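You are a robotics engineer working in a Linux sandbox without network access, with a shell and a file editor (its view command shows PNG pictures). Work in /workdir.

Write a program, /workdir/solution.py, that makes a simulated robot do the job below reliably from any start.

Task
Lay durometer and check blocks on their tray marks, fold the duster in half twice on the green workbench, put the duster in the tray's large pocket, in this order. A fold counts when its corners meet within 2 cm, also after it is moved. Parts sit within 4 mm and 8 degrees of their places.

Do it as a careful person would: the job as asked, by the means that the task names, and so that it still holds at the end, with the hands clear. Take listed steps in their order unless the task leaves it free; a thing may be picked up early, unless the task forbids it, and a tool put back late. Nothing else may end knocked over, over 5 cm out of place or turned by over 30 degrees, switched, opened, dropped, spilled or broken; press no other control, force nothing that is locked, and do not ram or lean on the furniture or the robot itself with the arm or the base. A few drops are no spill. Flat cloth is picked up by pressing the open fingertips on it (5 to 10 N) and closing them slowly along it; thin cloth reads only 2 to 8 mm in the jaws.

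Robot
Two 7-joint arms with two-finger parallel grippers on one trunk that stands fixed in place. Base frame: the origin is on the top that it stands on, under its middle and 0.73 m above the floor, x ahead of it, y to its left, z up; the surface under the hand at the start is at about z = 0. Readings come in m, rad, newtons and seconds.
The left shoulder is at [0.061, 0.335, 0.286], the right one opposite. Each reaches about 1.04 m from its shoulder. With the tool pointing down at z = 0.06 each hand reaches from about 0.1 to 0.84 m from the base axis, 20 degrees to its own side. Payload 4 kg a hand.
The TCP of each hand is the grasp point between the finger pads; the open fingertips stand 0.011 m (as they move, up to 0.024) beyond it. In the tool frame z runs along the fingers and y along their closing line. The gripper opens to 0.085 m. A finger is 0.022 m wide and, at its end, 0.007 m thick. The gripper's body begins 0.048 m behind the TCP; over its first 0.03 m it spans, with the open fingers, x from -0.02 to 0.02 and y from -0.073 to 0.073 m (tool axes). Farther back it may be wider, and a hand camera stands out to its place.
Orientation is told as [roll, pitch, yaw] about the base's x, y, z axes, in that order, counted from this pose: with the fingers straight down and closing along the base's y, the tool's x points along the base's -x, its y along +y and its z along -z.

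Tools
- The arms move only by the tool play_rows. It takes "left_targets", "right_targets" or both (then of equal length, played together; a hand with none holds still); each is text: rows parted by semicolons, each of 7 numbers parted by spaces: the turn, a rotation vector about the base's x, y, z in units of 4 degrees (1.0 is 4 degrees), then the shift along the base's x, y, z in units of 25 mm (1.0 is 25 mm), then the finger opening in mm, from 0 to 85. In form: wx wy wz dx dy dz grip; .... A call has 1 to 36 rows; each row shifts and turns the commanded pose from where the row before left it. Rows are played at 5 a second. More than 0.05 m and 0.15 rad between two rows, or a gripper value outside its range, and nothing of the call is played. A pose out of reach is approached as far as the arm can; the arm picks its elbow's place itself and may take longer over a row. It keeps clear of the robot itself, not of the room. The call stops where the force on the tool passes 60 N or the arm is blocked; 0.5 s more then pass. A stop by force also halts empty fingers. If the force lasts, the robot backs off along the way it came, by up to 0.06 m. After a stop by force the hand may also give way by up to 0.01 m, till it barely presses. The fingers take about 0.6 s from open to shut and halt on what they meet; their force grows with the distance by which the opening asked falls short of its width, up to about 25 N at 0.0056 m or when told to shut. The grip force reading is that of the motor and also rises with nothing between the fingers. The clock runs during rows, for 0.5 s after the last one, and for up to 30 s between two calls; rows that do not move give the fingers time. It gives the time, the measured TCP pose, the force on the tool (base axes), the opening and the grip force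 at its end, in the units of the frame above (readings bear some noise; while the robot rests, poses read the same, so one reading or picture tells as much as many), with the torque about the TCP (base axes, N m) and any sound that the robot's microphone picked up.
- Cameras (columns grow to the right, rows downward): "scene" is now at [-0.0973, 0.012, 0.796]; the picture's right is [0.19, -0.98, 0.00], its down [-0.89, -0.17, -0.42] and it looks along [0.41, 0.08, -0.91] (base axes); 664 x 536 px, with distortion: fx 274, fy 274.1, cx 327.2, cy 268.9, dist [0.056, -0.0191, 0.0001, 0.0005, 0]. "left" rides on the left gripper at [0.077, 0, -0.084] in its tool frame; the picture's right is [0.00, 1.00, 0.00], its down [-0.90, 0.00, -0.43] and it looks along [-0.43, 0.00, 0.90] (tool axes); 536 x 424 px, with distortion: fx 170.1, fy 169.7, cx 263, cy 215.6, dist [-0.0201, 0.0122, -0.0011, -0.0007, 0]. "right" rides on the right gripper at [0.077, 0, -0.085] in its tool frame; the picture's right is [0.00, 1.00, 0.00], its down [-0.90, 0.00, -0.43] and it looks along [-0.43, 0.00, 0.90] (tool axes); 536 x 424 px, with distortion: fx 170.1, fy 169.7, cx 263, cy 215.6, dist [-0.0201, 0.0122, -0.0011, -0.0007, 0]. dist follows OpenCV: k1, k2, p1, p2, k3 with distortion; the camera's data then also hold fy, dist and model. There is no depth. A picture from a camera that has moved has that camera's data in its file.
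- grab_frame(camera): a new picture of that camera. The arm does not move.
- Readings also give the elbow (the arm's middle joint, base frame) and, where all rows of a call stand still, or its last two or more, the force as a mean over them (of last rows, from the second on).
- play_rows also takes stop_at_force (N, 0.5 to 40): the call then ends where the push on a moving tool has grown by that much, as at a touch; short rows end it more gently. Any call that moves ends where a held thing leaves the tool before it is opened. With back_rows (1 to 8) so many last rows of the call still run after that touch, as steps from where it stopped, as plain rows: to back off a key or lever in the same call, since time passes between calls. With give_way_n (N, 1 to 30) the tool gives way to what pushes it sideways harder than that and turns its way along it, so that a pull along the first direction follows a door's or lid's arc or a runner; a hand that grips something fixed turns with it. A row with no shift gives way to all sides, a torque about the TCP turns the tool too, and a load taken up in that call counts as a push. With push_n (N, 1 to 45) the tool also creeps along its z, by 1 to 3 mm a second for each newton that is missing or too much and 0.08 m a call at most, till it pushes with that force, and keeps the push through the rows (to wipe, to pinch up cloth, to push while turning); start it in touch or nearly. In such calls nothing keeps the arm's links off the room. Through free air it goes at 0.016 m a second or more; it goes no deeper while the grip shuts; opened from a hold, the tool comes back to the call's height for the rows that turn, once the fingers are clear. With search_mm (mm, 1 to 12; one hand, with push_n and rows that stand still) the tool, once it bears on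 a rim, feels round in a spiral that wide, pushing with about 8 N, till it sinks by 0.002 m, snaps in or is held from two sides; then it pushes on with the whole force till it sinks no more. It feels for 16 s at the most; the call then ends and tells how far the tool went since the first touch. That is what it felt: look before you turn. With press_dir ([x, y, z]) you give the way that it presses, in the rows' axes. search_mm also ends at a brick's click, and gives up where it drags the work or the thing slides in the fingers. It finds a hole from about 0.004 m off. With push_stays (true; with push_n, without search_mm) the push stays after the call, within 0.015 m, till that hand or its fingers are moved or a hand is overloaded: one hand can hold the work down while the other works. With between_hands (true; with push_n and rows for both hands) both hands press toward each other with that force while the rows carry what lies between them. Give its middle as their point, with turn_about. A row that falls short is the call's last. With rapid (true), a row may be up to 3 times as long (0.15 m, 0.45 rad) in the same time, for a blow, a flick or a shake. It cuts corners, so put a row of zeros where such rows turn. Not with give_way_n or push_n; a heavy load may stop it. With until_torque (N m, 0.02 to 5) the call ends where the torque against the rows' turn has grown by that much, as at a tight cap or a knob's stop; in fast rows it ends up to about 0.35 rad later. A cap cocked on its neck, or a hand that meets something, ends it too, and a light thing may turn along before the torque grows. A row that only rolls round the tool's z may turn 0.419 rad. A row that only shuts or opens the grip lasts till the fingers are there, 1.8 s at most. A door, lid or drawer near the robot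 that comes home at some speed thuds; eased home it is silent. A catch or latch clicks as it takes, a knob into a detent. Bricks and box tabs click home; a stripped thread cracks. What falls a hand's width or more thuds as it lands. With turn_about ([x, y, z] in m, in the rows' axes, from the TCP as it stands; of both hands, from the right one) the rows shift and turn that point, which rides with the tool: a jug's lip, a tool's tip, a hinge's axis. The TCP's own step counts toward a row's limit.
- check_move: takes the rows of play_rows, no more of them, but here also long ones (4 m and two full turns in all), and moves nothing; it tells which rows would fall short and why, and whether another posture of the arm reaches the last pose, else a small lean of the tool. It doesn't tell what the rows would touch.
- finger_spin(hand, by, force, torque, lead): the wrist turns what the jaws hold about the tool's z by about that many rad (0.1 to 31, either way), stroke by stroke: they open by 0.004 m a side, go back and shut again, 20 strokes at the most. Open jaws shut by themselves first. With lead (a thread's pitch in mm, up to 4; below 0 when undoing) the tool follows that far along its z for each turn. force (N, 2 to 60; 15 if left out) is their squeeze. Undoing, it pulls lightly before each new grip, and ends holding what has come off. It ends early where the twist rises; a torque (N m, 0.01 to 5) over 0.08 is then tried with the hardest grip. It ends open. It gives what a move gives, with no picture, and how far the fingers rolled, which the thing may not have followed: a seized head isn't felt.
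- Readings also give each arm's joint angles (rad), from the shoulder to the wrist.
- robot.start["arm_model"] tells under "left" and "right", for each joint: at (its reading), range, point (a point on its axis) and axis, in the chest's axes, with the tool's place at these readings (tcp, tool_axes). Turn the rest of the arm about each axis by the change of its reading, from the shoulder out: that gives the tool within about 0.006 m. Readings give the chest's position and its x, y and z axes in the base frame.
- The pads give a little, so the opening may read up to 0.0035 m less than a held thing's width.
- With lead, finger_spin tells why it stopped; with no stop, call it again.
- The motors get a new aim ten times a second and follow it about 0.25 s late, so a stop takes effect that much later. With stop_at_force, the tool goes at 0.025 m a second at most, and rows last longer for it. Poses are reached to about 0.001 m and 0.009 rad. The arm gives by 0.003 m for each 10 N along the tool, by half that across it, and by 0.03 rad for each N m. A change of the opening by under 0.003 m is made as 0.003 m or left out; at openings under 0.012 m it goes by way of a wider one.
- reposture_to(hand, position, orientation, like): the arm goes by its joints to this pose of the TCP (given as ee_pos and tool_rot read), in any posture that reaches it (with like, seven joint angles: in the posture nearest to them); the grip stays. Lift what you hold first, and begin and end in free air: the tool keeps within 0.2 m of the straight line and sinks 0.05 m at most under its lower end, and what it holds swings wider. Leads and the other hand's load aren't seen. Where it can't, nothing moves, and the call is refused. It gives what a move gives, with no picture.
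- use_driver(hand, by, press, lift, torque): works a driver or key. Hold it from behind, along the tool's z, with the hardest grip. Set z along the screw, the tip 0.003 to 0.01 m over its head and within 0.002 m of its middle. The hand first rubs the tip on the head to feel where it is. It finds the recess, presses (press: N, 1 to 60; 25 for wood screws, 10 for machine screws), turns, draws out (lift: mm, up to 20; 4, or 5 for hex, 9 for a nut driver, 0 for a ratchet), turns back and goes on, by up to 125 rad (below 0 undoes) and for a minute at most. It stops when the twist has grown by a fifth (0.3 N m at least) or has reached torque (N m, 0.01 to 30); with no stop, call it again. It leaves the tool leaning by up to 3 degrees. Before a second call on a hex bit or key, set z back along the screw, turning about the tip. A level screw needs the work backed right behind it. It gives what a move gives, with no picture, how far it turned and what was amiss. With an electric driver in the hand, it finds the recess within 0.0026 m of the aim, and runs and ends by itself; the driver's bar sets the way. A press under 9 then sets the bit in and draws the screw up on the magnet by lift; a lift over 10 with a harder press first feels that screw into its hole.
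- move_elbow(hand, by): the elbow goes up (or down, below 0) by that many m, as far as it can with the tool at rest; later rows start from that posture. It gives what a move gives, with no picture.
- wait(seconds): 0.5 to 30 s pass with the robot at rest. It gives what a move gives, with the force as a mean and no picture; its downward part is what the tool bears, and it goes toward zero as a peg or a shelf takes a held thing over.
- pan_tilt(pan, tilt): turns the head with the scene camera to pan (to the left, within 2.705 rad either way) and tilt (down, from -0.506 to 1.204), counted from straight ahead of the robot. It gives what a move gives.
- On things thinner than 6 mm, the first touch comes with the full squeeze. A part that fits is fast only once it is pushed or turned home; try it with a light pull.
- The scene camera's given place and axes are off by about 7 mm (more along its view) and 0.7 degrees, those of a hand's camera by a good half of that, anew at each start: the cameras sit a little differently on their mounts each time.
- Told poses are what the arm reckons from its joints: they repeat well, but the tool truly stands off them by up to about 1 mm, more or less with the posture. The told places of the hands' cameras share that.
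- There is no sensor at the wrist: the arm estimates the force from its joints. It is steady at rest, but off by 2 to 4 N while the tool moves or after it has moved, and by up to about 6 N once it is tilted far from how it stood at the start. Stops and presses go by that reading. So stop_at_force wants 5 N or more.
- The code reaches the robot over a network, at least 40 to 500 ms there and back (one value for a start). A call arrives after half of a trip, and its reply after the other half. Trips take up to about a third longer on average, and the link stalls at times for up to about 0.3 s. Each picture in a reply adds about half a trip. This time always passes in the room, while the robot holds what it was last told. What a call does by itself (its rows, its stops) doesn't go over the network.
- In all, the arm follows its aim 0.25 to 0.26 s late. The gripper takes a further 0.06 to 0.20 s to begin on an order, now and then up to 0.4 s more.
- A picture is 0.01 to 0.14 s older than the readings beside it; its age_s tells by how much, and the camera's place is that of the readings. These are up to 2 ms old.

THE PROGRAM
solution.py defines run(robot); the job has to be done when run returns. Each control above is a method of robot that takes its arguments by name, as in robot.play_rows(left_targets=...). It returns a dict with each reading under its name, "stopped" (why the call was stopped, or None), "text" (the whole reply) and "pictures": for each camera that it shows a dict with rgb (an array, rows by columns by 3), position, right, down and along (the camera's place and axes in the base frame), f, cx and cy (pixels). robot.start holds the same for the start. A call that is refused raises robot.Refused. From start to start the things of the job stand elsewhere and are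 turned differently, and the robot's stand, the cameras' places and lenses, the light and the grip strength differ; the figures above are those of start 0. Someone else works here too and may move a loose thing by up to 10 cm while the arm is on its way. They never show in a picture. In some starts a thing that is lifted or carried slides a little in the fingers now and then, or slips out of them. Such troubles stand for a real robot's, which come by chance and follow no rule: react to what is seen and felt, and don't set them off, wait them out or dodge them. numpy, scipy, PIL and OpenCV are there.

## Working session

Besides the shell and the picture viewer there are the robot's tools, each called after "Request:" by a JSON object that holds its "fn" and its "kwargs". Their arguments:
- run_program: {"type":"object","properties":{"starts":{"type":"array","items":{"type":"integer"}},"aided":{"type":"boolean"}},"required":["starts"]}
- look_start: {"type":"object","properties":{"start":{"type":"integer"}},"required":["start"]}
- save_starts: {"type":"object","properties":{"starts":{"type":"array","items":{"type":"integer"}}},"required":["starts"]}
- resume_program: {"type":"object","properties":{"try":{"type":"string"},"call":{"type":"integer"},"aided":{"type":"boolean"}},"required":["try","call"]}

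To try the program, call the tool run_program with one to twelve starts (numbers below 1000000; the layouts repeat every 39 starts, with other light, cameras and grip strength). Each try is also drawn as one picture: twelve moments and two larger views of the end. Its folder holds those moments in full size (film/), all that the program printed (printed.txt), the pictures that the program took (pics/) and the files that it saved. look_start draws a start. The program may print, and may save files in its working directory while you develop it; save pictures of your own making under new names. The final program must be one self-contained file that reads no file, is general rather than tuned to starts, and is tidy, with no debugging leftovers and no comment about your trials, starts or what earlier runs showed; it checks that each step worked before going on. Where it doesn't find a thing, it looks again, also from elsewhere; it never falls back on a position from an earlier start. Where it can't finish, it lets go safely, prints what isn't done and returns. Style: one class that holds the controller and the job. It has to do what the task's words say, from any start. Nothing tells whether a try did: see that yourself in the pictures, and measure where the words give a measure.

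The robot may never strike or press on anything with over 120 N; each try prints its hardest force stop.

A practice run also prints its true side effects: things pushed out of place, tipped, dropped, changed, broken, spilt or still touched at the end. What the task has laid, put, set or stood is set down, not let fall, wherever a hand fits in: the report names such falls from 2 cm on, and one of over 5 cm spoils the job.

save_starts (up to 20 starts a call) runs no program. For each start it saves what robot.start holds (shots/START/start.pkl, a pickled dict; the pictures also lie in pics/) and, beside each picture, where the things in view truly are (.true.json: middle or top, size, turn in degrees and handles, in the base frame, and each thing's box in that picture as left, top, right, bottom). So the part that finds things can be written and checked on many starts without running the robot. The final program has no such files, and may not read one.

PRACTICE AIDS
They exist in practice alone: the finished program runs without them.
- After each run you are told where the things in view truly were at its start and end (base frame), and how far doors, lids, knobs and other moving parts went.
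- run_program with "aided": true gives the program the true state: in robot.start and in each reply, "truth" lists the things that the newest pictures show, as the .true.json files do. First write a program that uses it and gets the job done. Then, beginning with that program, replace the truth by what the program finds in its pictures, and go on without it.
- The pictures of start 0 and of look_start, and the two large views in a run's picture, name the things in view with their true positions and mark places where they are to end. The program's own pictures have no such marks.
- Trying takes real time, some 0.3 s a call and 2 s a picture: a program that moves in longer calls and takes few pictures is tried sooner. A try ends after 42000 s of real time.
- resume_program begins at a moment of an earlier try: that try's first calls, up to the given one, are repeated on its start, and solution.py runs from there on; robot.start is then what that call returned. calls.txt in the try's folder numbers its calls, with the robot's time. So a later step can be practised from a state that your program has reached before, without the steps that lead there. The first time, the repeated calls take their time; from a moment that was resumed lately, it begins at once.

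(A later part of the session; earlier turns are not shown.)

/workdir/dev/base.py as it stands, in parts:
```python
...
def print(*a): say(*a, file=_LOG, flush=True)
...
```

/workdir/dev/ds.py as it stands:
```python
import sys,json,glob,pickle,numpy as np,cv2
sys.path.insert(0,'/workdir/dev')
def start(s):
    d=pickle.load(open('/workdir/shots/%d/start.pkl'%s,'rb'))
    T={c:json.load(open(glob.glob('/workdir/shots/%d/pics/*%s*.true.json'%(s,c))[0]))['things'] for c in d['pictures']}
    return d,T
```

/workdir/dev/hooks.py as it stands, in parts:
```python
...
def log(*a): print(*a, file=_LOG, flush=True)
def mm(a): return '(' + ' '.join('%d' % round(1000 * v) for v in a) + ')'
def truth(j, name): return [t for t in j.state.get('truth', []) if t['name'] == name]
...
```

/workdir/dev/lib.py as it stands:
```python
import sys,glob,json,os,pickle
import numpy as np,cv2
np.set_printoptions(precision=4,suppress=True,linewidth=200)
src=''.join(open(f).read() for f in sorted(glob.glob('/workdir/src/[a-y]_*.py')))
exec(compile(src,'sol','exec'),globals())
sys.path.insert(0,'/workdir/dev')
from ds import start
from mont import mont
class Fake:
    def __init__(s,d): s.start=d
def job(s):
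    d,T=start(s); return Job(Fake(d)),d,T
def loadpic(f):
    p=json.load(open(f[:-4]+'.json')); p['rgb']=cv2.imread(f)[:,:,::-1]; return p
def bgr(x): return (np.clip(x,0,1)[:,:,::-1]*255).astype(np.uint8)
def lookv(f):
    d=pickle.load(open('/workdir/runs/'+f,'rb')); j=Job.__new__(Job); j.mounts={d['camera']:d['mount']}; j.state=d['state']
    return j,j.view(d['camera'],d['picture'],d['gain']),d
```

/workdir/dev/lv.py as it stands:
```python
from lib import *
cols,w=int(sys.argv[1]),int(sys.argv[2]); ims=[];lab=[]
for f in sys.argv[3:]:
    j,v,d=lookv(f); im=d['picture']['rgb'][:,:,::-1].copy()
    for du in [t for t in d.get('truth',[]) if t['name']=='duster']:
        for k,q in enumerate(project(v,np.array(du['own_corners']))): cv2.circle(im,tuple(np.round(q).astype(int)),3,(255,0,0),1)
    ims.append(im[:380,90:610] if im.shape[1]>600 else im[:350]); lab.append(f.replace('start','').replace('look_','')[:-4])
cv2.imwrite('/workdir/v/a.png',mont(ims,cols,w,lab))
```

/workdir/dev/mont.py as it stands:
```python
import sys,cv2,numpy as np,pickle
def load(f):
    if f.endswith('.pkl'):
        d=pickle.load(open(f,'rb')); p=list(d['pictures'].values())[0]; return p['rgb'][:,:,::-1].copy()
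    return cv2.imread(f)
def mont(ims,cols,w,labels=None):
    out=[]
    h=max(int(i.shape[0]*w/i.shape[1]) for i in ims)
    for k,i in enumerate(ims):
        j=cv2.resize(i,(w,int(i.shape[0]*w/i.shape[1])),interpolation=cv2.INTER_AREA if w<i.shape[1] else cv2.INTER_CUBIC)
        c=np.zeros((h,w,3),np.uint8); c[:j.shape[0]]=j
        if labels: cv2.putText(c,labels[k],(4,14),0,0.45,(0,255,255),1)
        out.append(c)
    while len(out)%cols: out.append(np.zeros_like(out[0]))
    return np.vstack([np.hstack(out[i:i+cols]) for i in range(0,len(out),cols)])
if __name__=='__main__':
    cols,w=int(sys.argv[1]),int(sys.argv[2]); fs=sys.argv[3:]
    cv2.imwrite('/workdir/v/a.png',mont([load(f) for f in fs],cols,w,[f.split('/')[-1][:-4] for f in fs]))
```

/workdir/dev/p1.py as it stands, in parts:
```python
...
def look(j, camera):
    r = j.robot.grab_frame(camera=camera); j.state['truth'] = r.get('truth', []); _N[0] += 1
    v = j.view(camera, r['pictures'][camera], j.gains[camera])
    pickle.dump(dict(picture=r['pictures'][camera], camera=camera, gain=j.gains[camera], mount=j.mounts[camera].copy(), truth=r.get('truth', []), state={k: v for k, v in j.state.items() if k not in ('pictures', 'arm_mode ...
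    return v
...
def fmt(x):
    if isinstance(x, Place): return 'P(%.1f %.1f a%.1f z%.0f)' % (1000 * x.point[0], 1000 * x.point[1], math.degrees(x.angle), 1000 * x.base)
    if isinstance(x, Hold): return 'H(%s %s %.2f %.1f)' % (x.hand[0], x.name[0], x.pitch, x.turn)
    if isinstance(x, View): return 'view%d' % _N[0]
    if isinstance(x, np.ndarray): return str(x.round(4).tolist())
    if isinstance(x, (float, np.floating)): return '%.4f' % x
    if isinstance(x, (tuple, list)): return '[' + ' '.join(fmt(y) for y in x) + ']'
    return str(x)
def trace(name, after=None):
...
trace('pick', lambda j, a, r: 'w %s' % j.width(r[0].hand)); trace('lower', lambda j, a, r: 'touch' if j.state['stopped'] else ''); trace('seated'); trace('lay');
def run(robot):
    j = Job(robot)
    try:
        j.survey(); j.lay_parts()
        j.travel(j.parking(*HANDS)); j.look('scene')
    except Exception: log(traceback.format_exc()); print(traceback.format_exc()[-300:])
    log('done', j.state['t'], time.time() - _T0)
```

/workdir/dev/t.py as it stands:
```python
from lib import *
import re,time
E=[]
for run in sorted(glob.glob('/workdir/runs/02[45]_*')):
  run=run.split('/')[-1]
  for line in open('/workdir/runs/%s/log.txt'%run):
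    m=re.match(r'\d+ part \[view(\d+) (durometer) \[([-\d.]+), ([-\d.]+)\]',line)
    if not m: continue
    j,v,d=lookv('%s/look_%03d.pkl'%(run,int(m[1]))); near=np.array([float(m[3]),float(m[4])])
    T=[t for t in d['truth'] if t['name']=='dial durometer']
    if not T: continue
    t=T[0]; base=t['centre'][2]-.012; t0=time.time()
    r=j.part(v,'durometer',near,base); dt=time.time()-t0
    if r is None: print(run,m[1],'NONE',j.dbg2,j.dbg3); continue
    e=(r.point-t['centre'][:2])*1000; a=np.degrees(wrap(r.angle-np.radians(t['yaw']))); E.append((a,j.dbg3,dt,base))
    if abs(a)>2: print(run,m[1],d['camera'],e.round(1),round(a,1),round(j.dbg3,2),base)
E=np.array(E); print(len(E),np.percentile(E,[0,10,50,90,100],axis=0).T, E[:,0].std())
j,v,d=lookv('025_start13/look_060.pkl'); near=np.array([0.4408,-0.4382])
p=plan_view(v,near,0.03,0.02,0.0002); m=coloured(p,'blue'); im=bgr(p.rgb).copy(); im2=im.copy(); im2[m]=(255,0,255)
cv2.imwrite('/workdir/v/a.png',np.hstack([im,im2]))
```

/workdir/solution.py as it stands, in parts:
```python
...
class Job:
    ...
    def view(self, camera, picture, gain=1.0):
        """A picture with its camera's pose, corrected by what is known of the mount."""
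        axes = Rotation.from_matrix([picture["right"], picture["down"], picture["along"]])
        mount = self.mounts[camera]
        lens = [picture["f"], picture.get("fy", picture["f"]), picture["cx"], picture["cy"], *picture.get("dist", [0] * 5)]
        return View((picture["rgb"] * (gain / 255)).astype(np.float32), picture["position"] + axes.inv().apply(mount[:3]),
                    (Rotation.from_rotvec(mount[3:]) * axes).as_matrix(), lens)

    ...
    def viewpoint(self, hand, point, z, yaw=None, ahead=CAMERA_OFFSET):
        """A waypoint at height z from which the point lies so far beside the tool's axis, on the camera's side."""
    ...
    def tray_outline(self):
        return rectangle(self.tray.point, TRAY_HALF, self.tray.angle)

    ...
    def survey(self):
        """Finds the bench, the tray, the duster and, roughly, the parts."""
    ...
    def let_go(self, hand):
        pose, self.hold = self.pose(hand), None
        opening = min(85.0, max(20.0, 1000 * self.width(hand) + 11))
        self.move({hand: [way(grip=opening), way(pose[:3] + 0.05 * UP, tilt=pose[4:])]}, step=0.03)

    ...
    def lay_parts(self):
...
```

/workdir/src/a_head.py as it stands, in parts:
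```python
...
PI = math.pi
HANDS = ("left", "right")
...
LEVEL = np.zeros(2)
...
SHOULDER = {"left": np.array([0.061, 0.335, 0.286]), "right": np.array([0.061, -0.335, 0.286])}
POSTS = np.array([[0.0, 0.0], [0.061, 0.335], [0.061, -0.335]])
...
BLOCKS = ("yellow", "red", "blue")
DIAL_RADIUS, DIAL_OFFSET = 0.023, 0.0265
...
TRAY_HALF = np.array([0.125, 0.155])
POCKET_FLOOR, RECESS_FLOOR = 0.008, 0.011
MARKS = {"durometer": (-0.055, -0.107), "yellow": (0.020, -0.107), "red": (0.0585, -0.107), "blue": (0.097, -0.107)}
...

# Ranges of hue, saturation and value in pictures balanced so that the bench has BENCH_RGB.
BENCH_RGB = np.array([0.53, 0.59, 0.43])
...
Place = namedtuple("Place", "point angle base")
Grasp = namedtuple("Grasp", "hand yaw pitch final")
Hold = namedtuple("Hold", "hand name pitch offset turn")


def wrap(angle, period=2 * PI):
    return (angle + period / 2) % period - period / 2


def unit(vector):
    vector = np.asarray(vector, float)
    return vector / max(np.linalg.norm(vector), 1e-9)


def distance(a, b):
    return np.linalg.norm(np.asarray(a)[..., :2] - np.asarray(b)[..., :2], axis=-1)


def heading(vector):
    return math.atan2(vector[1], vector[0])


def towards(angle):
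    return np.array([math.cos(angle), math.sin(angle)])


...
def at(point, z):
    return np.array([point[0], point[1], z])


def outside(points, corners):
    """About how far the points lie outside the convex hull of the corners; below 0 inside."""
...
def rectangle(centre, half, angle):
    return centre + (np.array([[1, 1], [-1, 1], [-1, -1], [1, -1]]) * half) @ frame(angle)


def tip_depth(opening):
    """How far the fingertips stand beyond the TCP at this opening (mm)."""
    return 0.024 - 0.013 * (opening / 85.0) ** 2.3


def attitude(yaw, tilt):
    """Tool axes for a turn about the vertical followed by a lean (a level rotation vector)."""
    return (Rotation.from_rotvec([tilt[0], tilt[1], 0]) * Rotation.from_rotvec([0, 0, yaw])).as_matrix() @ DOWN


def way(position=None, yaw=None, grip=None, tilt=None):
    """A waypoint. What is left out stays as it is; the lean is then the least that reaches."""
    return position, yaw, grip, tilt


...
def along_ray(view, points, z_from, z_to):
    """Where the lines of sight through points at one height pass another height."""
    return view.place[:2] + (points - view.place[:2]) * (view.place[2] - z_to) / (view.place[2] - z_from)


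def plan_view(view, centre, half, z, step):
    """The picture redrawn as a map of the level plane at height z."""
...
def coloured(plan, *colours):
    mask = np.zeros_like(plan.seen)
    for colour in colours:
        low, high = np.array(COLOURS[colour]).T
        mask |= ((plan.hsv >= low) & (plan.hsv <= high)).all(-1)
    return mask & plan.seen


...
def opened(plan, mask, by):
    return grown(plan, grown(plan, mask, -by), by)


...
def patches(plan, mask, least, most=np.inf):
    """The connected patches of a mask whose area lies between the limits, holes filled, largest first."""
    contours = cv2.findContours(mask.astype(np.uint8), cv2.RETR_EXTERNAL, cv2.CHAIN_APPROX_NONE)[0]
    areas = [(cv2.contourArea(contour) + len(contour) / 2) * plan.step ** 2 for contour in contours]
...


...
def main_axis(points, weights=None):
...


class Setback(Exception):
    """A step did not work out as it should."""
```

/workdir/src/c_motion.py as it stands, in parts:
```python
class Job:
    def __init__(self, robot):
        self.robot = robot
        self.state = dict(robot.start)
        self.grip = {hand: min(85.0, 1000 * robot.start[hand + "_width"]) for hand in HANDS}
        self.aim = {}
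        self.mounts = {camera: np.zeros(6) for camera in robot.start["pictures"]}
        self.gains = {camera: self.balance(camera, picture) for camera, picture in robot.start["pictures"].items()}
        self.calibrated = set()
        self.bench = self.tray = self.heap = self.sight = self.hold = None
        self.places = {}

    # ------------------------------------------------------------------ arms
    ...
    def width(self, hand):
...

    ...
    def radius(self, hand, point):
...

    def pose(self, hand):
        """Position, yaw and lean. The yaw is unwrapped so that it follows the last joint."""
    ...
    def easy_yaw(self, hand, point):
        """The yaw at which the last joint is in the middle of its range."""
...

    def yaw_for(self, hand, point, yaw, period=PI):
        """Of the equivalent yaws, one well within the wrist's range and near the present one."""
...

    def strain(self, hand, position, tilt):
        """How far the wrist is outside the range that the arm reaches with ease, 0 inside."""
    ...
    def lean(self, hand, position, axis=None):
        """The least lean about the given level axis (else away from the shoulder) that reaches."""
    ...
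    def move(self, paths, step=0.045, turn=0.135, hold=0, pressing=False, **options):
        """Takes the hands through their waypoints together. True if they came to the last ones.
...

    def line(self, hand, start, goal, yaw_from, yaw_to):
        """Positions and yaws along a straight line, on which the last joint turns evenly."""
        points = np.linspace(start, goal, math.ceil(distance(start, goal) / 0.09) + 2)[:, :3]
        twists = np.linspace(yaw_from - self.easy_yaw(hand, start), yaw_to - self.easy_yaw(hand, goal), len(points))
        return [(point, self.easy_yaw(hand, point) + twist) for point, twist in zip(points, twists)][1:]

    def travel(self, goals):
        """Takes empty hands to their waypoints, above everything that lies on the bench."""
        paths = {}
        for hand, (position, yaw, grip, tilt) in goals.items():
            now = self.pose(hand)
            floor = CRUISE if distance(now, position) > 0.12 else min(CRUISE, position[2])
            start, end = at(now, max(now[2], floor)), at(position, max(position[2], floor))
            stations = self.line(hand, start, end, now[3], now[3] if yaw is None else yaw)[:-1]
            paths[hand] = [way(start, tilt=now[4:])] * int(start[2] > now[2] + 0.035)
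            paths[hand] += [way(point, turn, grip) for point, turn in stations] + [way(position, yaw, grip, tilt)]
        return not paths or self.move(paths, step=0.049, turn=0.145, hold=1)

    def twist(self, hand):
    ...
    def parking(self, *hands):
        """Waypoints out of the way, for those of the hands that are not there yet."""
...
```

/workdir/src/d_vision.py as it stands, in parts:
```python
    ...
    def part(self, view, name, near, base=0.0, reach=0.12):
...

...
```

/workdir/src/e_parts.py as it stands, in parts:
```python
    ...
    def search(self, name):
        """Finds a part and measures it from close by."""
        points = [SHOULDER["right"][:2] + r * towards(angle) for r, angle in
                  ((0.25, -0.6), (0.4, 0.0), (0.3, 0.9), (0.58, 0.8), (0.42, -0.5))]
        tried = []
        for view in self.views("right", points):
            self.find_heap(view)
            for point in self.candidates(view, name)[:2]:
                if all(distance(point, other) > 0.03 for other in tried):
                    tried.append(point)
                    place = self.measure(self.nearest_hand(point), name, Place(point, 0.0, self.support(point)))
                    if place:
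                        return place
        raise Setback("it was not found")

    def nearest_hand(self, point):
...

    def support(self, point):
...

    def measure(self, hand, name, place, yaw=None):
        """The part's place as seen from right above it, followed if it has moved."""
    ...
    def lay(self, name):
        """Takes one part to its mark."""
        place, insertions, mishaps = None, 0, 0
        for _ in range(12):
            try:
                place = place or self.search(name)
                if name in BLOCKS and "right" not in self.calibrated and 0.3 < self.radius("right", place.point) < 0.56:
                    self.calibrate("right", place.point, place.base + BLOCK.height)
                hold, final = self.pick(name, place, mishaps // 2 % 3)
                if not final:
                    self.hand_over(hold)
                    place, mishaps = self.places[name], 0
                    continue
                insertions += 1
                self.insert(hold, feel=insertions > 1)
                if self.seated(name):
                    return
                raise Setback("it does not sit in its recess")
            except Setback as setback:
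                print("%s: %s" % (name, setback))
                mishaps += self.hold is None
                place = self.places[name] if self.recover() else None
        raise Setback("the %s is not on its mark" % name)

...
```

```bash
cd /workdir/dev; sed -i "s/print(run,m\[1\],'NONE',j.dbg2,j.dbg3)/print(run,m[1],'NONE',j.dbg2,getattr(j,'dbg3',None),t['centre'],near,t['tilt'],line[-80:])/" t.py; python3 t.py
```

```text
024_start0 10 left [-1.1  1.7] -3.5 0.19 0.0
024_start0 19 left [0.5 1.4] -2.5 0.3 0.0
024_start1 8 NONE (np.float64(0.36666666666666664), np.float64(0.021421875082791936)) None [0.224, -0.268, 0.012] [ 0.2206 -0.266 ] 0 ] 0.0000] -> P(222.8 -267.3 a-126.3 z0) err [-1.2  0.7] yaw -1.3 z 0.012 tilt 0

024_start28 11 right [ 0.9 -0.7] -2.3 0.37 0.0
024_start28 12 left [-0.3  1.7] -3.1 0.24 0.0
024_start28 18 NONE (np.float64(0.3), np.float64(0.023363493672507705)) None [0.519, 0.295, 0.023] [0.5292 0.3695] 0 ] 0.0080] -> P(554.0 322.6 a-160.8 z8) err [35.  27.6] yaw 109.2 z 0.023 tilt 0

024_start9 24 left [0.8 0.5] -2.5 0.29 0.0
025_start13 8 right [ 6.2 -0.1] 3.3 0.34 0.0
025_start13 9 right [ 5.8 -0.5] 2.5 0.35 0.0
025_start13 21 right [5.4 2.4] 2.4 0.39 0.0
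025_start13 34 right [5.4 2.1] 2.5 0.4 0.0
025_start13 37 left [1.3 0.9] 3.4 0.34 0.0
025_start23 8 right [ 2.8 -3.2] 2.8 0.3 0.0
025_start31 10 left [ 0.3 -0. ] 2.1 0.45 0.0
025_start36 21 right [-7.2  2.9] 2.0 0.44 0.0
025_start36 23 left [-0.   0.8] 2.8 0.39 0.0
025_start38 9 right [-1.4  2.2] -4.3 0.26 0.0
025_start38 13 right [-1.4  1.9] -2.2 0.28 0.0
025_start38 14 left [0.7 1.7] -2.9 0.32 0.0
025_start7 17 left [0.5 1.4] -2.1 0.41 0.0
025_start7 19 NONE (np.float64(0.2222222222222222), np.float64(0.02273977132517403)) None [0.433, 0.311, 0.02] [0.4913 0.4961] 0 67 part [view19 durometer [0.4913, 0.4961] 0.0000] -> None 

82 [[-4.3255 -2.0704 -0.2684  2.0214  3.3792]
 [ 0.1863  0.3143  0.4253  0.5518  0.5975]
 [ 0.0957  0.103   0.145   0.1673  0.299 ]
 [ 0.      0.      0.      0.011   0.011 ]] 1.6068081415259097
```

```bash
cd /workdir/dev; python3 lv.py 2 600 024_start1/look_008.pkl 024_start28/look_018.pkl; cat > t2.py <<'EOF'
from lib import *
j,v,d=lookv('024_start1/look_008.pkl'); t=[t for t in d['truth'] if t['name']=='dial durometer'][0]; c=np.array(t['centre'][:2]); a=towards(math.radians(t['yaw']))
print(c-DIAL_OFFSET*a, d['mount'])
od=j.disc
def disc(view,g,z):
    r=od(view,g,z); print(g,r,j.dbg2); return r
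j.disc=disc; print(j.part(v,'durometer',c,0))
import re
for f in sorted(glob.glob('/workdir/runs/025_start38/look_0*.pkl'))[6:12]:
    d=pickle.load(open(f,'rb')); s=d['state']; print(f[-7:],s['t'],s['right_ee_pos'],s['right_joint angles'],s['right_elbow'])
EOF
python3 t2.py
```

```text
[ 0.2392 -0.2463] [0. 0. 0. 0. 0. 0.]
[ 0.24  -0.245] [ 0.2398 -0.2451] (np.float64(0.5666666666666667), np.float64(0.02061224424593411))
Place(point=array([ 0.2247, -0.2669]), angle=-2.1792646633576234, base=0)
007.pkl 15.7 [0.3292, -0.6008, 0.2201] [1.464, -0.501, 1.93, 1.866, 0.518, 1.143, 1.347] [0.0529, -0.5269, 0.6581]
008.pkl 19.1 [0.2094, -0.443, 0.0846] [1.669, -0.639, 1.957, 2.484, 0.846, 0.829, 1.532] [0.0978, -0.573, 0.627]
009.pkl 22.9 [0.1524, -0.4025, 0.085] [2.208, -0.611, 2.59, 2.393, 0.454, 0.894, 0.164] [0.216, -0.512, 0.6318]
010.pkl 36.7 [0.1944, -0.169, 0.0816] [3.054, -1.326, 1.595, 2.171, 0.873, 1.499, -1.379] [0.4661, -0.3539, 0.394]
011.pkl 42.7 [0.3304, -0.6005, 0.2195] [1.491, -1.114, 1.244, 1.864, 1.033, 1.724, -1.374] [0.04, -0.7049, 0.4771]
012.pkl 44.1 [0.3304, -0.6005, 0.2195] [1.491, -1.114, 1.244, 1.864, 1.033, 1.724, -1.374] [0.04, -0.7049, 0.4771]
```

View /workdir/v/a.png

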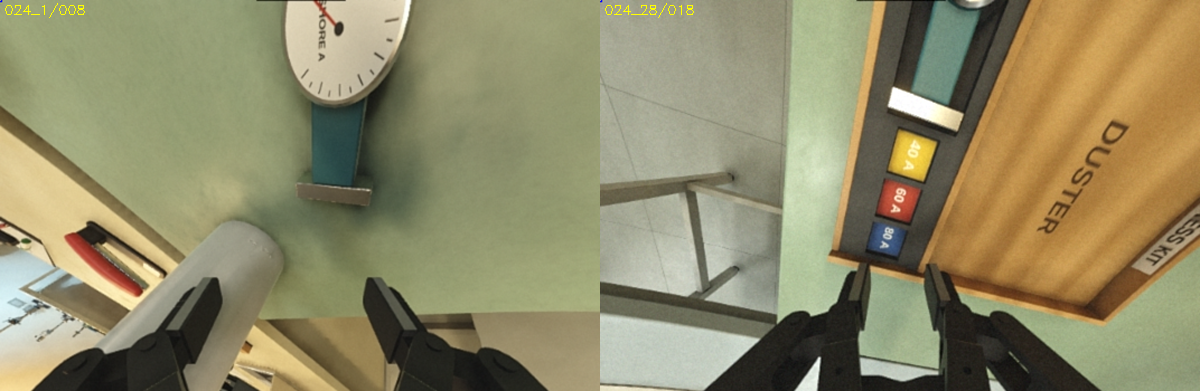

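```bash
cd /workdir/dev; cat > t2.py <<'EOF'
from lib import *
for s in range(39):
    d,T=start(s)
    if s in (0,38) or min(d['left_joint angles'][1],d['right_joint angles'][1])<0.3: print(s,d['left_ee_pos'],d['left_joint angles'],d['right_ee_pos'],d['right_joint angles'],d['right_tool_rot'])
m=d['arm_model']['right']; print(m.keys() if isinstance(m,dict) else m); print(json.dumps(m)[:1200])
for run in sorted(glob.glob('/workdir/runs/025_*')):
    Q=[pickle.load(open(f,'rb'))['state'] for f in sorted(glob.glob(run+'/look_0*.pkl'))]
    for h in HANDS:
        q=np.array([s[h+'_joint angles'] for s in Q]); print(run[-8:],h,q.min(0).round(1),q.max(0).round(1))
EOF
python3 t2.py
```

```text
0 [0.4494, 0.0958, 0.2583] [0.204, 0.438, -0.501, 1.517, 0.216, 1.243, 2.405] [0.4622, -0.2863, 0.3003] [-0.738, 0.649, -1.473, 1.573, 0.648, 1.51, 2.386] [0.0, -0.002, 0.0]
2 [0.4177, 0.193, 0.3264] [-0.19, 0.244, -0.705, 1.58, 0.161, 1.375, 2.609] [0.4414, -0.1281, 0.3259] [0.014, 0.37, -0.688, 1.429, 0.234, 1.426, 2.438] [0.0, 0.0, 0.0]
3 [0.4534, -0.0759, 0.3494] [0.827, 0.644, 0.068, 0.81, -0.04, 1.689, 2.365] [0.3844, -0.5315, 0.3197] [-0.068, 0.19, 0.604, 1.634, -0.11, 1.351, -2.456] [0.0, 0.0, 0.0]
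4 [0.5418, -0.0259, 0.316] [0.583, 0.761, -0.155, 0.71, 0.108, 1.681, 2.459] [0.4255, -0.4463, 0.2685] [0.236, 0.246, 0.691, 1.754, -0.168, 1.199, -2.641] [0.0, 0.0, 0.0]
6 [0.5381, -0.0747, 0.3147] [0.635, 0.874, -0.279, 0.501, 0.218, 1.782, 2.372] [0.3976, -0.4853, 0.3375] [0.229, 0.171, 0.801, 1.62, -0.126, 1.405, -2.559] [0.001, 0.0, -0.002]
16 [0.3666, 0.0844, 0.3471] [0.436, 0.211, -0.3, 1.501, 0.063, 1.44, 2.403] [0.4718, -0.2702, 0.2722] [-0.639, 0.599, -1.283, 1.602, 0.583, 1.382, 2.431] [0.0, 0.0, 0.002]
21 [0.5375, 0.0788, 0.3286] [0.267, 0.606, -0.454, 1.004, 0.251, 1.581, 2.496] [0.4107, -0.3556, 0.3245] [1.993, -0.688, 1.314, 1.714, 0.661, 1.62, 2.426] [0.0, 0.0, -0.002]
25 [0.432, 0.1563, 0.3308] [-0.003, 0.297, -0.595, 1.485, 0.166, 1.412, 2.543] [0.4256, -0.1737, 0.3299] [-0.201, 0.304, -0.815, 1.525, 0.223, 1.407, 2.517] [0.0, -0.002, 0.002]
29 [0.4153, 0.1969, 0.286] [-0.098, 0.244, -0.569, 1.691, 0.138, 1.246, 2.641] [0.5161, -0.2651, 0.2961] [-0.438, 0.543, -0.97, 1.405, 0.447, 1.421, 2.615] [0.0, -0.004, 0.002]
31 [0.4267, 0.171, 0.3091] [-0.066, 0.284, -0.623, 1.576, 0.169, 1.335, 2.562] [0.4404, -0.1334, 0.3106] [0.017, 0.361, -0.654, 1.484, 0.22, 1.37, 2.457] [0.002, 0.0, -0.001]
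37 [0.372, -0.0525, 0.2821] [0.935, 0.459, 0.082, 1.34, -0.038, 1.34, 2.292] [0.4204, -0.4653, 0.2935] [0.237, 0.234, 0.757, 1.693, -0.168, 1.279, -2.588] [0.0, 0.0, 0.0]
38 [0.5425, 0.0302, 0.3182] [0.422, 0.67, -0.311, 0.894, 0.19, 1.602, 2.478] [0.4016, -0.3669, 0.3415] [1.908, -0.63, 1.302, 1.693, 0.606, 1.625, 2.515] [0.0, -0.002, 0.0]
dict_keys(['at', 'range', 'point', 'axis', 'slides', 'tcp', 'tool_axes'])
{"at": [1.90782, -0.62937, 1.30219, 1.69314, 0.6058, 1.62508, 2.51484], "range": [[-3.05433, 3.05433], [-2.19911, 2.19911], [-3.05433, 3.05433], [0.03491, 2.53073], [-3.05433, 3.05433], [-2.04204, 2.04204], [-3.05433, 3.05433]], "point": [[0.06, -0.33, -0.1283], [0.0651, -0.3282, 0.0], [0.112, -0.443, 0.1701], [0.1497, -0.5557, 0.3438], [0.3151, -0.4296, 0.3592], [0.4007, -0.3675, 0.3652], [0.401, -0.3673, 0.1977]], "axis": [[0.0, 0.0, 1.0], [-0.9437, -0.3307, 0.0], [-0.1946, 0.5555, -0.8084], [-0.5081, 0.6479, 0.5675], [-0.809, -0.5851, -0.0564], [-0.586, 0.8103, -0.0012], [-0.0025, -0.0003, 1.0]], "slides": [false, false, false, false, false, false, false], "tcp": [0.4014, -0.3673, 0.0557], "tool_axes": [[-1.0, 0.0006, -0.0025], [0.0006, 1.0, 0.0003], [0.0025, 0.0003, -1.0]]}
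_start13 left [-0.   0.3 -0.1  1.1 -0.9  0.5 -0.8] [1.5 0.9 1.4 2.3 0.1 1.2 2.5]
_start13 right [-1.7 -0.1 -1.1  1.  -0.3  0.4 -2.1] [0.8 1.  0.5 2.5 1.  1.4 2.6]
_start23 left [-0.8  0.3 -0.6  0.9 -0.7  0.6 -1.2] [1.  1.  1.1 2.1 0.4 1.2 2.3]
_start23 right [-0.6  0.3 -0.3  1.8 -0.3  0.4 -2. ] [0.6 0.6 0.6 2.5 0.2 1.1 0.4]
_start31 left [-0.5  0.3 -0.2  0.8 -0.7  0.6 -1.1] [1.2 1.1 1.  2.1 0.2 1.3 2.2]
_start31 right [-1.3  0.3 -0.9  1.5 -0.   0.4 -1.5] [0.7 0.9 0.1 2.4 0.8 1.1 1.9]
_start36 left [-0.2  0.3 -0.3  1.2 -0.9  0.6 -0.9] [1.4 0.9 1.4 2.1 0.3 1.2 2.4]
_start36 right [-1.2 -0.1 -0.5  1.  -0.4  0.4 -2.1] [1.  0.8 0.7 2.5 0.5 1.4 2.5]
_start38 left [-1.   0.3 -1.   0.9 -0.7  0.5 -1.8] [1.8 1.  1.1 2.3 0.7 1.2 2.3]
_start38 right [ 1.4 -1.3  0.7  1.9 -0.4  0.6 -2.4] [3.1 0.4 2.6 2.5 1.3 1.7 1.5]
5_start4 left [-0.7  0.3 -0.5  1.5 -0.8  0.4 -1. ] [1.2 0.8 1.2 2.4 0.4 1.1 2.3]
5_start4 right [-1.4  0.3 -0.9  1.5 -0.2  0.4 -1.8] [0.7 0.9 0.6 2.5 0.8 1.1 1.7]
5_start7 left [-0.9  0.3 -0.9  0.8 -0.7  0.6 -1.7] [1.5 1.1 1.  2.  0.6 1.3 2.4]
5_start7 right [-1.1  0.2 -1.1  1.5 -0.4  0.5 -1.8] [0.8 0.8 0.7 2.5 0.5 1.4 2.5]
5_start9 left [-0.7  0.3 -0.6  0.8 -0.6  0.5 -1. ] [1.3 1.1 1.  2.2 0.6 1.3 2.2]
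5_start9 right [-1.7  0.3 -1.9  1.4  0.   0.5 -2.3] [ 0.7  1.4 -0.1  2.5  1.4  1.7  1.5]
```

```bash
cd /workdir && python3 - <<'EOF'
s=open('src/e_parts.py').read()
s=s.replace('''                if name in BLOCKS and "right" not in self.calibrated and 0.3 < self.radius("right", place.point) < 0.56:
''','''                handy = name == BLOCKS[-1] or name in BLOCKS and 0.3 < self.radius("right", place.point) < 0.56
                if handy and "right" not in self.calibrated and mishaps < 2:
''')
s=s.replace('''                if all(distance(point, other) > 0.03 for other in tried):
                    tried.append(point)
                    place = self.measure(self.nearest_hand(point), name, Place(point, 0.0, self.support(point)))
''','''                earlier = sum(distance(point, other) < 0.03 for other in tried)
                if earlier < 3:
                    tried.append(point)
                    hand = self.nearest_hand(point)
                    yaw = self.easy_yaw(hand, point) + 1.2 * (-1) ** earlier if earlier else None
                    place = self.measure(hand, name, Place(point, 0.0, self.support(point)), yaw)
''')
open('src/e_parts.py','w').write(s)
s=open('src/c_motion.py').read()
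s=s.replace('''        return not paths or self.move(paths, step=0.049, turn=0.145, hold=1)
''','''        arrived = not paths or self.move(paths, step=0.049, turn=0.145, hold=1)
        for hand in paths:
            if self.position(hand)[2] > 0.2:
                self.raise_elbow(hand)
        return arrived

    def raise_elbow(self, hand):
        """Restores the usual posture, elbow above the line to the hand, if the arm has drifted from it."""
        joints, position = self.state[hand + "_joint angles"], self.position(hand)
        if joints[1] < 0.05 or abs(joints[2]) > 1.1:
            azimuth = self.azimuth(hand, position)
            roll = (self.pose(hand)[3] - PI - azimuth) * (-1 if hand == "left" else 1)
            try:
                self.state.update(self.robot.reposture_to(hand=hand, position=position.tolist(), orientation=self.state[hand + "_tool_rot"],
                                                          like=[-azimuth, 0.4, 0.0, joints[3], 0.0, 1.0, roll]))
            except self.robot.Refused as refusal:
                print("the %s arm keeps its posture: %s" % (hand, refusal))
''')
s=s.replace('''0.06


    def line''','''0.06

    def line''')
open('src/c_motion.py','w').write(s)
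EOF
cd dev; cat > t2.py <<'EOF'
from lib import *
j,d,T=job(0)
for z in (0.03,0.1,0.25,0.36,0.4,0.5):
    print(z,[ '%.2f:%.2f'%(r,j.lean('right',at(SHOULDER['right'][:2]+[r,0],z))[1]) for r in (0.14,0.18,0.2,0.22,0.25,0.27,0.5,0.55,0.6,0.65,0.7,0.75)])
EOF
python3 t2.py
```

```text
0.03 ['0.14:0.40', '0.18:0.26', '0.20:0.20', '0.22:0.12', '0.25:0.04', '0.27:-0.00', '0.50:-0.00', '0.55:-0.00', '0.60:-0.00', '0.65:-0.00', '0.70:-0.02', '0.75:-0.18']
0.1 ['0.14:0.34', '0.18:0.18', '0.20:0.12', '0.22:0.04', '0.25:-0.00', '0.27:-0.00', '0.50:-0.00', '0.55:-0.00', '0.60:-0.00', '0.65:-0.00', '0.70:-0.04', '0.75:-0.20']
0.25 ['0.14:-0.00', '0.18:-0.00', '0.20:-0.00', '0.22:-0.00', '0.25:-0.00', '0.27:-0.00', '0.50:-0.00', '0.55:-0.00', '0.60:-0.00', '0.65:-0.02', '0.70:-0.18', '0.75:-0.34']
0.36 ['0.14:-0.00', '0.18:-0.00', '0.20:-0.00', '0.22:-0.00', '0.25:-0.00', '0.27:-0.00', '0.50:-0.00', '0.55:-0.00', '0.60:-0.06', '0.65:-0.20', '0.70:-0.36', '0.75:-0.50']
0.4 ['0.14:-0.00', '0.18:-0.00', '0.20:-0.00', '0.22:-0.00', '0.25:-0.00', '0.27:-0.00', '0.50:-0.00', '0.55:-0.00', '0.60:-0.14', '0.65:-0.28', '0.70:-0.42', '0.75:-0.56']
0.5 ['0.14:-0.22', '0.18:-0.14', '0.20:-0.12', '0.22:-0.10', '0.25:-0.08', '0.27:-0.08', '0.50:-0.16', '0.55:-0.26', '0.60:-0.38', '0.65:-0.50', '0.70:-0.62', '0.75:-0.74']
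```

```bash
cd /workdir && python3 - <<'EOF'
s=open('src/a_head.py').read()
s=s.replace('''# Ranges of hue''','''# The duster. A corner is pinched along its bisector, with the outer finger covering FOOT of the tip.
SIDE = 0.33
FOOT, CORNER_OPENING = 0.006, 44.0
INSET = FOOT + CORNER_OPENING / 1000

# Ranges of hue''')
s=s.replace('''Hold = namedtuple("Hold", "hand name pitch offset turn")
''','''Hold = namedtuple("Hold", "hand name pitch offset turn")
Corner = namedtuple("Corner", "tip inward angle blunt")
Pinch = namedtuple("Pinch", "anchor outward yaw opening")
''')
s=s.replace('''POCKET_FLOOR, RECESS_FLOOR = 0.008, 0.011''','''POCKET_FLOOR, RECESS_FLOOR, RIM = 0.008, 0.011, 0.03''')
s=s.replace('''class Setback(''','''def enclosed(edge):
    return cv2.contourArea(edge.astype(np.float32))


def box_around(edge):
    """The smallest rectangle around the points: its middle, its half sides and its turn, within 45 degrees."""
    middle, sides, degrees = cv2.minAreaRect(edge.astype(np.float32))
    quarters = round(degrees / 90)
    return np.array(middle), np.roll(sides, quarters) / 2, math.radians(degrees - 90 * quarters)


def corner_of(edge, guess, inward, reach=0.06):
    """The corner of an outline near the guess, with the angle of its flanks and how far the tip falls short of their crossing."""
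    near = np.flatnonzero(distance(edge, guess) < reach)
    if len(near) == 0:
        return None
    for _ in range(3):
        index = near[(edge[near] @ inward).argmin()]
        flanks = []
        for sense in (1, -1):
            run = np.roll(edge, -index, axis=0)[::sense]
            lengths = np.maximum.accumulate(distance(run, edge[index]))
            flank = run[(lengths > 0.022) & (lengths < 0.075)]
            if len(flank) < 5:
                return None
            axis = main_axis(flank)
            flanks.append((flank.mean(0), axis * np.sign(axis @ (flank.mean(0) - edge[index]))))
        (first, along_first), (second, along_second) = flanks
        inward = unit(along_first + along_second)
    tip = edge[near[edge[near] @ inward < edge[index] @ inward + 0.002]].mean(0)
    tip += inward * ((edge[index] - tip) @ inward)
    crossing = first + along_first * np.linalg.lstsq(np.array([along_first, -along_second]).T, second - first, rcond=None)[0][0]
    return Corner(tip, inward, math.acos(np.clip(along_first @ along_second, -1, 1)), distance(tip, crossing))


class Setback(''')
open('src/a_head.py','w').write(s)
EOF
cat > src/f_cloth.py <<'EOF'

    # ----------------------------------------------------- seeing the duster

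    def outline(self, view, near, reach, step):
        """The points along the duster's edge on the bench, in order."""
        plan = plan_view(view, near, reach, 0.001, step)
        tray = np.vstack([self.tray_outline(), along_ray(view, self.tray_outline(), RIM, 0.0)])
        cloth = (plan.rgb[..., 1] < 0.78 * plan.rgb[..., 0]) & (plan.rgb[..., 0] > 0.12) & plan.seen
        cloth &= (outside(plan.grid, tray) > 0.004 * step / 0.001) & (outside(plan.grid, self.bench) < 0.1)
        for patch in patches(plan, opened(plan, cloth, step), 0.001):
            if coloured(plan, "orange")[patch].mean() > 0.5:
                contour = max(cv2.findContours(patch.astype(np.uint8), cv2.RETR_EXTERNAL, cv2.CHAIN_APPROX_NONE)[0], key=len)
                return plan.grid[contour[:, 0, 1], contour[:, 0, 0]]
        raise Setback("it is not in sight")

    def whole_outline(self):
        return self.outline(self.look("scene"), (0.35, self.bench[:, 1].mean()), (0.36, 0.62), 0.003)

    def corner_yaw(self, hand, corner):
        return self.yaw_for(hand, corner.tip, heading(corner.inward) + PI / 2)

    def examine(self, guesses, reach=0.06):
        """Looks at a corner from right above it with each of the hands."""
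        corners = dict(guesses)
        for _ in range(3):
            self.travel({hand: self.viewpoint(hand, corner.tip, 0.1, self.corner_yaw(hand, corner)) for hand, corner in guesses.items()})
            for hand, guess in guesses.items():
                corners[hand] = corner_of(self.outline(self.look(hand), guess.tip, 0.15, 0.001), guess.tip, guess.inward, reach)
                if corners[hand] is None:
                    raise Setback("its corner is not where it was seen")
            guesses = {hand: corners[hand] for hand, guess in guesses.items() if distance(corners[hand].tip, guess.tip) > 0.035}
            if not guesses:
                return corners
        raise Setback("it does not lie still")

    # --------------------------------------------------- fingers on the cloth

    def corner_pinch(self, hand, corner, inset=INSET, opening=CORNER_OPENING):
        return Pinch(corner.tip + inset * corner.inward, -corner.inward, self.corner_yaw(hand, corner), opening)

    def jaws(self, pinch, opening, height):
        """The waypoint with the fingertips at this height and the inner finger on its anchor."""
        return way(at(pinch.anchor + pinch.outward * opening / 2000, tip_depth(opening) + height), pinch.yaw, opening, LEVEL)

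    def press(self, pinches, above=0.04):
        """Sets the fingertips on the cloth, and tells the heights to aim at for a steady pressure."""
        self.move({hand: [self.jaws(pinch, pinch.opening, height) for height in (above, 0.01, -0.001)]
                   for hand, pinch in pinches.items()}, step=[0.045, 0.03, 0.006], hold=1)
        for hand, pinch in pinches.items():
            if self.state["stopped"] or distance(self.position(hand), self.aim[hand]) > 0.008:
                raise Setback("the fingers did not get onto it")
        return {hand: self.position(hand)[2] - tip_depth(1000 * self.width(hand)) - 0.003 for hand in pinches}

    def gather(self, pinches, heights):
        """Closes the pressing fingers, so that a pleat rises between them."""
        self.move({hand: [self.jaws(pinch, opening, heights[hand]) for opening in np.linspace(pinch.opening, 14, 8)]
                   + [self.jaws(pinch, 0, heights[hand] + 0.001)] for hand, pinch in pinches.items()}, pressing=True, hold=2)
        self.check_cloth(*pinches)

    def check_cloth(self, *hands):
        if any(self.width(hand) < 0.0007 for hand in hands):
            raise Setback("it is not in the fingers")

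    def take(self, pinches, above=0.04):
        self.gather(pinches, self.press(pinches, above))

    def spread(self, pinches, above=0.012, start=0.0):
        """Opens the fingers while they press on the cloth, which smooths what lies between them, and lifts them."""
        heights = self.press({hand: pinch._replace(opening=start) for hand, pinch in pinches.items()}, above)
        count = round(max(pinch.opening for pinch in pinches.values()) / 6)
        self.move({hand: [self.jaws(pinch, opening, heights[hand]) for opening in np.linspace(14, pinch.opening, count)]
                   for hand, pinch in pinches.items()}, pressing=True, hold=2)
        for _ in range(2):
            if self.move({hand: [self.jaws(pinch, pinch.opening, height) for height in (0.012, 0.06)] for hand, pinch in pinches.items()}):
                break

    def held(self, points, height, yaws=None):
        """Waypoints for hands that hold the cloth, with the fingertips over these points."""
        goals = {}
        for hand, point in points.items():
            tilt = self.lean(hand, at(point, height + tip_depth(0)))
            goals[hand] = way(at(point, height) - attitude(0.0, tilt)[:, 2] * tip_depth(0), yaws and yaws[hand], None, tilt)
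        return goals

    def convey(self, *stations, step=0.035, hold=0):
        """Takes the cloth through the stations, and checks that it is still held."""
        arrived = self.move({hand: [station[hand] for station in stations] for hand in stations[0]}, step=step, hold=hold)
        self.check_cloth(*stations[0])
        if not arrived and self.state["stopped"]:
            raise Setback("the hands were stopped")

    def abreast(self, x, y, span):
        return {"left": np.array([x, y + span / 2]), "right": np.array([x, y - span / 2])}

    def span(self):
        return distance(self.position("left"), self.position("right"))

    def tauten(self, most):
        """Draws the hands apart until the cloth between them is just taut, and tells how far apart they then are."""
        apart = at(unit((self.position("left") - self.position("right"))[:2]), 0.0) * (most - self.span()) / 2
        self.move({hand: way(self.position(hand) + sense * apart, tilt=self.pose(hand)[4:]) for hand, sense in zip(HANDS, (1, -1))},
                  step=0.002, stop_at_force=7)
        self.check_cloth(*HANDS)
        return self.span() - 0.006

    # ------------------------------------------------------------- unfolding

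    def far_edge(self):
        return self.bench[:, 0].max()

    def tray_side(self):
        return self.tray_outline()[:, 1].min()

    def trail(self, edge):
        """The right hand lifts the duster by its edge and drags it out, so that a corner trails behind."""
        inwards = np.array([unit(edge.mean(0) - point) for point in edge])
        spots = edge + 0.035 * inwards
        costs = [-inward @ towards(0.3) + 100 * self.strain("right", at(spot, 0.02), LEVEL) + 10 * (distance(spot, POSTS[0]) < 0.16)
                 for spot, inward in zip(spots, inwards)]
        spot, inward = spots[np.argmin(costs)], inwards[np.argmin(costs)]
        yaw = self.yaw_for("right", spot, heading(inward) + PI / 2)
        pinch = Pinch(spot, LEVEL, yaw, 50.0)
        self.travel({"right": self.jaws(pinch, pinch.opening, 0.1), **self.parking("left")})
        self.take({"right": pinch}, 0.07)
        start = np.array([0.36, min(self.tray_side() + 0.02, 0.12)])
        end = start - (0.0, 0.52)
        yaws = [{"right": self.easy_yaw("right", point)} for point in (start, end)]
        self.convey(self.held({"right": spot}, 0.12), self.held({"right": start}, 0.48, yaws[0]), hold=3)
        self.convey(self.held({"right": (start + end) / 2}, 0.27), self.held({"right": end}, 0.05))

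    def drape(self):
        """The left hand takes the trailing corner too, and both lay the duster out so that another corner trails."""
        edge, held = self.whole_outline(), self.position("right")[:2]
        tip = edge[distance(edge, held).argmax()]
        corner = self.examine({"left": Corner(tip, unit(held - tip), 0.0, 0.0)})["left"]
        self.take({"left": self.corner_pinch("left", corner)})
        span = self.span()
        y = min(self.tray_side() - 0.06 - span / 2, -0.1)
        self.convey(self.held({hand: self.position(hand)[:2] for hand in HANDS}, 0.1), self.held(self.abreast(0.3, y, span - 0.01), 0.34))
        span = self.tauten(span + 0.08)
        self.convey(self.held(self.abreast(0.28, y, span), 0.33), self.held(self.abreast(0.6, y, span), 0.07),
                    self.held(self.abreast(self.far_edge() - 0.04, y, span - 0.01), 0.02))
        pose = self.pose("right")
        self.spread({"right": Pinch(pose[:2], LEVEL, pose[3], 50.0)})
        self.travel({"right": way(at(pose, 0.16))})

    def lay_flat(self):
        """Both hands hold a corner. They hang the duster up and lay it down towards the robot."""
        y, near = min(self.tray_side() - 0.2, 0.0), min(0.25, self.far_edge() - 0.31)
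        ends, inwards = self.abreast(near, y, 0.26), {"left": unit((1, -1)), "right": unit((1, 1))}
        yaws = {hand: self.yaw_for(hand, (ends[hand] + (0.2, 0)), heading(inwards[hand]) + self.finger_side[hand], 2 * PI) for hand in HANDS}
        self.convey(self.held({hand: self.position(hand)[:2] for hand in HANDS}, 0.1), self.held(self.abreast(0.44, y, 0.2), 0.37, yaws))
        span = self.tauten(0.3)
        self.convey(*(self.held(self.abreast(near + ahead, y, span), height)
                      for ahead, height in ((0.4, 0.35), (0.37, 0.31), (0.32, 0.29), (0.03, 0.035), (0.0, 0.015))))
        level = {hand: Pinch(self.position(hand)[:2], -inwards[hand], yaws[hand], CORNER_OPENING) for hand in HANDS
                 if np.linalg.norm(self.pose(hand)[4:]) < 0.15}
        for hand in set(HANDS) - set(level):
            self.let_go(hand)
        if level:
            self.spread(level)

    def take_corners(self, corners):
        pinches = {hand: self.corner_pinch(hand, corner) for hand, corner in corners.items()}
        self.take(pinches)
        for hand, pinch in pinches.items():
            self.finger_side[hand] = wrap(pinch.yaw - heading(corners[hand].inward))
EOF
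python3 - <<'EOF'
s=open('/workdir/src/f_cloth.py').read()
s=s.replace('''        corner = self.examine({"left": Corner(tip, unit(held - tip), 0.0, 0.0)})["left"]
        self.take({"left": self.corner_pinch("left", corner)})
''','''        self.take_corners(self.examine({"left": Corner(tip, unit(held - tip), 0.0, 0.0)}))
''')
s=s.replace('''    def lay_flat(self):''','''    def take_apex(self):
        """The right hand takes the corner that trails, which is next to the one in the left hand."""
        edge, held = self.whole_outline(), self.position("left")[:2]
        tip = edge[edge[:, 0].argmin()]
        self.take_corners(self.examine({"right": Corner(tip, towards(0.0), 0.0, 0.0)}))

    def lay_flat(self):''')
open('/workdir/src/f_cloth.py','w').write(s)
s=open('/workdir/src/c_motion.py').read()
s=s.replace("        self.places = {}\n","        self.places, self.finger_side = {}, {}\n")
open('/workdir/src/c_motion.py','w').write(s)
EOF
python3 - <<'EOF'
s=open('/workdir/dev/p1.py').read()
s=s[:s.index('def run(robot)')]
s=s.replace("    if isinstance(x, Hold)","""    if isinstance(x, Corner): return 'C(%.0f %.0f in%.0f a%.0f b%.0f)' % (*(1000 * x.tip), math.degrees(heading(x.inward)), math.degrees(x.angle), 1000 * x.blunt)
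    if isinstance(x, Pinch): return 'Pi(%.0f %.0f y%.2f w%.0f)' % (*(1000 * x.anchor), x.yaw, x.opening)
    if isinstance(x, dict): return '{' + ' '.join(k[0] + ':' + fmt(v) for k, v in x.items()) + '}'
    if isinstance(x, np.ndarray) and x.size > 8: return 'edge'
    if isinstance(x, Hold)""")
s+='''
def cloth(j, a=None, r=None):
    d = truth(j, 'duster')
    return 'view%d ' % _N[0] + (' '.join(mm(c) for c in d[0]['own_corners']) + ' open %s top %s' % (d[0]['lies_open'], d[0]['top_z']) if d else '')
def hands(j, a=None, r=None): return ' '.join('%s%s w%.1f F%s' % (h[0], mm(j.position(h)), 1000 * j.width(h), np.round(j.state[h + '_contact_force']).astype(int).tolist()) for h in HANDS)
trace('examine', cloth); trace('gather', hands); trace('spread', hands); trace('tauten', hands)
trace('whole_outline', lambda j, a, r: 'area %.2f box %s ' % (enclosed(r) / SIDE ** 2, fmt(box_around(r))) + cloth(j))
_raise = Job.raise_elbow
def raise_elbow(j, h):
    q = list(j.state[h + '_joint angles']); t = j.state['t']; _raise(j, h)
    if t != j.state['t']: log('reposture', h, q, j.state[h + '_joint angles'], j.state['t'] - t)
Job.raise_elbow = raise_elbow
def guarded(j, f):
    try: f(j)
    except Exception: log(traceback.format_exc()); print(traceback.format_exc()[-200:])
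    log('done', j.state['t'], time.time() - _T0)
'''
open('/workdir/dev/trace.py','w').write(s)
EOF
cat > dev/mk.sh <<'EOF'
#!/bin/bash
# mk.sh exp "extra line"
cd /workdir; (cat src/[a-y]_*.py dev/hooks.py dev/trace.py dev/$1.py; echo "$2") > solution.py; python3 -m py_compile solution.py; rm -rf __pycache__
EOF
cat > dev/u1.py <<'EOF'
def lookout(j):
    y = min(j.tray_side() - 0.2, 0.0)
    j.travel({h: way(at(p, 0.23)) for h, p in j.abreast(0.45, y, 0.5).items()})
def unfold(j):
    j.travel(j.parking(*HANDS))
    j.trail(j.whole_outline()); j.drape(); j.take_apex(); j.lay_flat()
    lookout(j); edge = j.whole_outline()
    m, half, a = box_around(edge); R = rectangle(m, half, a)
    G = [Corner(p, unit(m - p), 0, 0) for p in R]
    j.examine({'left': G[0], 'right': G[3]}); j.examine({'left': G[1], 'right': G[2]})
    lookout(j)
def everything(j):
    j.survey()
    if PARTS: j.lay_parts()
    unfold(j)
def run(robot): guarded(Job(robot), everything)
EOF
dev/mk.sh u1 "PARTS=False"; cd dev; cat > t2.py <<'EOF'
from lib import *
for s in (0,13,21):
    j,d,T=job(s); j.survey(); v=j.view('scene',d['pictures']['scene'],j.gains['scene'])
    e=j.outline(v,(0.35,j.bench[:,1].mean()),(0.36,0.62),0.003); print(len(e),enclosed(e)/SIDE**2,box_around(e),j.far_edge(),j.tray_side())
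e=rectangle(np.array([.3,.1]),np.array([.1,.2]),0.2); print(box_around(e)); e=rectangle(np.array([.3,.1]),np.array([.1,.2]),-0.2); print(box_around(e))
for f in ('039_start1/snap_005_left_un.pkl','039_start1/snap_006_right_un.pkl','040_start1/snap_006_left_comb.pkl'):
    d=pickle.load(open('/workdir/runs/'+f,'rb')); j,d0,T=job(1); j.survey(); cam=list(d['pictures'])[0]; v=j.view(cam,d['pictures'][cam],j.gains[cam])
    C=np.array([t for t in d['truth'] if t['name']=='duster'][0]['own_corners']); c=C[distance(C,d[cam+'_ee_pos']).argmin()]
    print(c,corner_of(j.outline(v,c[:2],0.15,0.001),c[:2],unit([0.42,0]-c[:2])))
EOF
python3 t2.py
```

```text
201 0.25938016031530237 (array([ 0.4161, -0.0604]), array([0.0993, 0.0939]), 0.6659691037870084) 0.6340000000000008 0.22301134336365422
191 0.23706611393568852 (array([ 0.2768, -0.2776]), array([0.0791, 0.1042]), -0.4756952320695258) 0.5290000000000006 -0.015405483366718459
203 0.2569834692561725 (array([ 0.287 , -0.0855]), array([0.108, 0.087]), 0.0) 0.5830000000000006 0.17681896199921418
(array([0.3, 0.1]), array([0.1, 0.2]), 0.20000001897931774)
(array([0.3, 0.1]), array([0.1, 0.2]), -0.20000006891358818)
[0.253 0.171 0.001] Corner(tip=array([0.2548, 0.1728]), inward=array([ 0.6594, -0.7518]), angle=1.4515563204130264, blunt=np.float64(0.0031530468546970406))
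[ 0.261 -0.162  0.001] Corner(tip=array([ 0.2587, -0.1627]), inward=array([0.7094, 0.7048]), angle=1.5908127331278854, blunt=np.float64(0.002142539986344036))
[0.586 0.167 0.007] Corner(tip=array([0.6021, 0.1652]), inward=array([-0.6903, -0.7235]), angle=1.5416356167724279, blunt=np.float64(0.01054381225959021))
```

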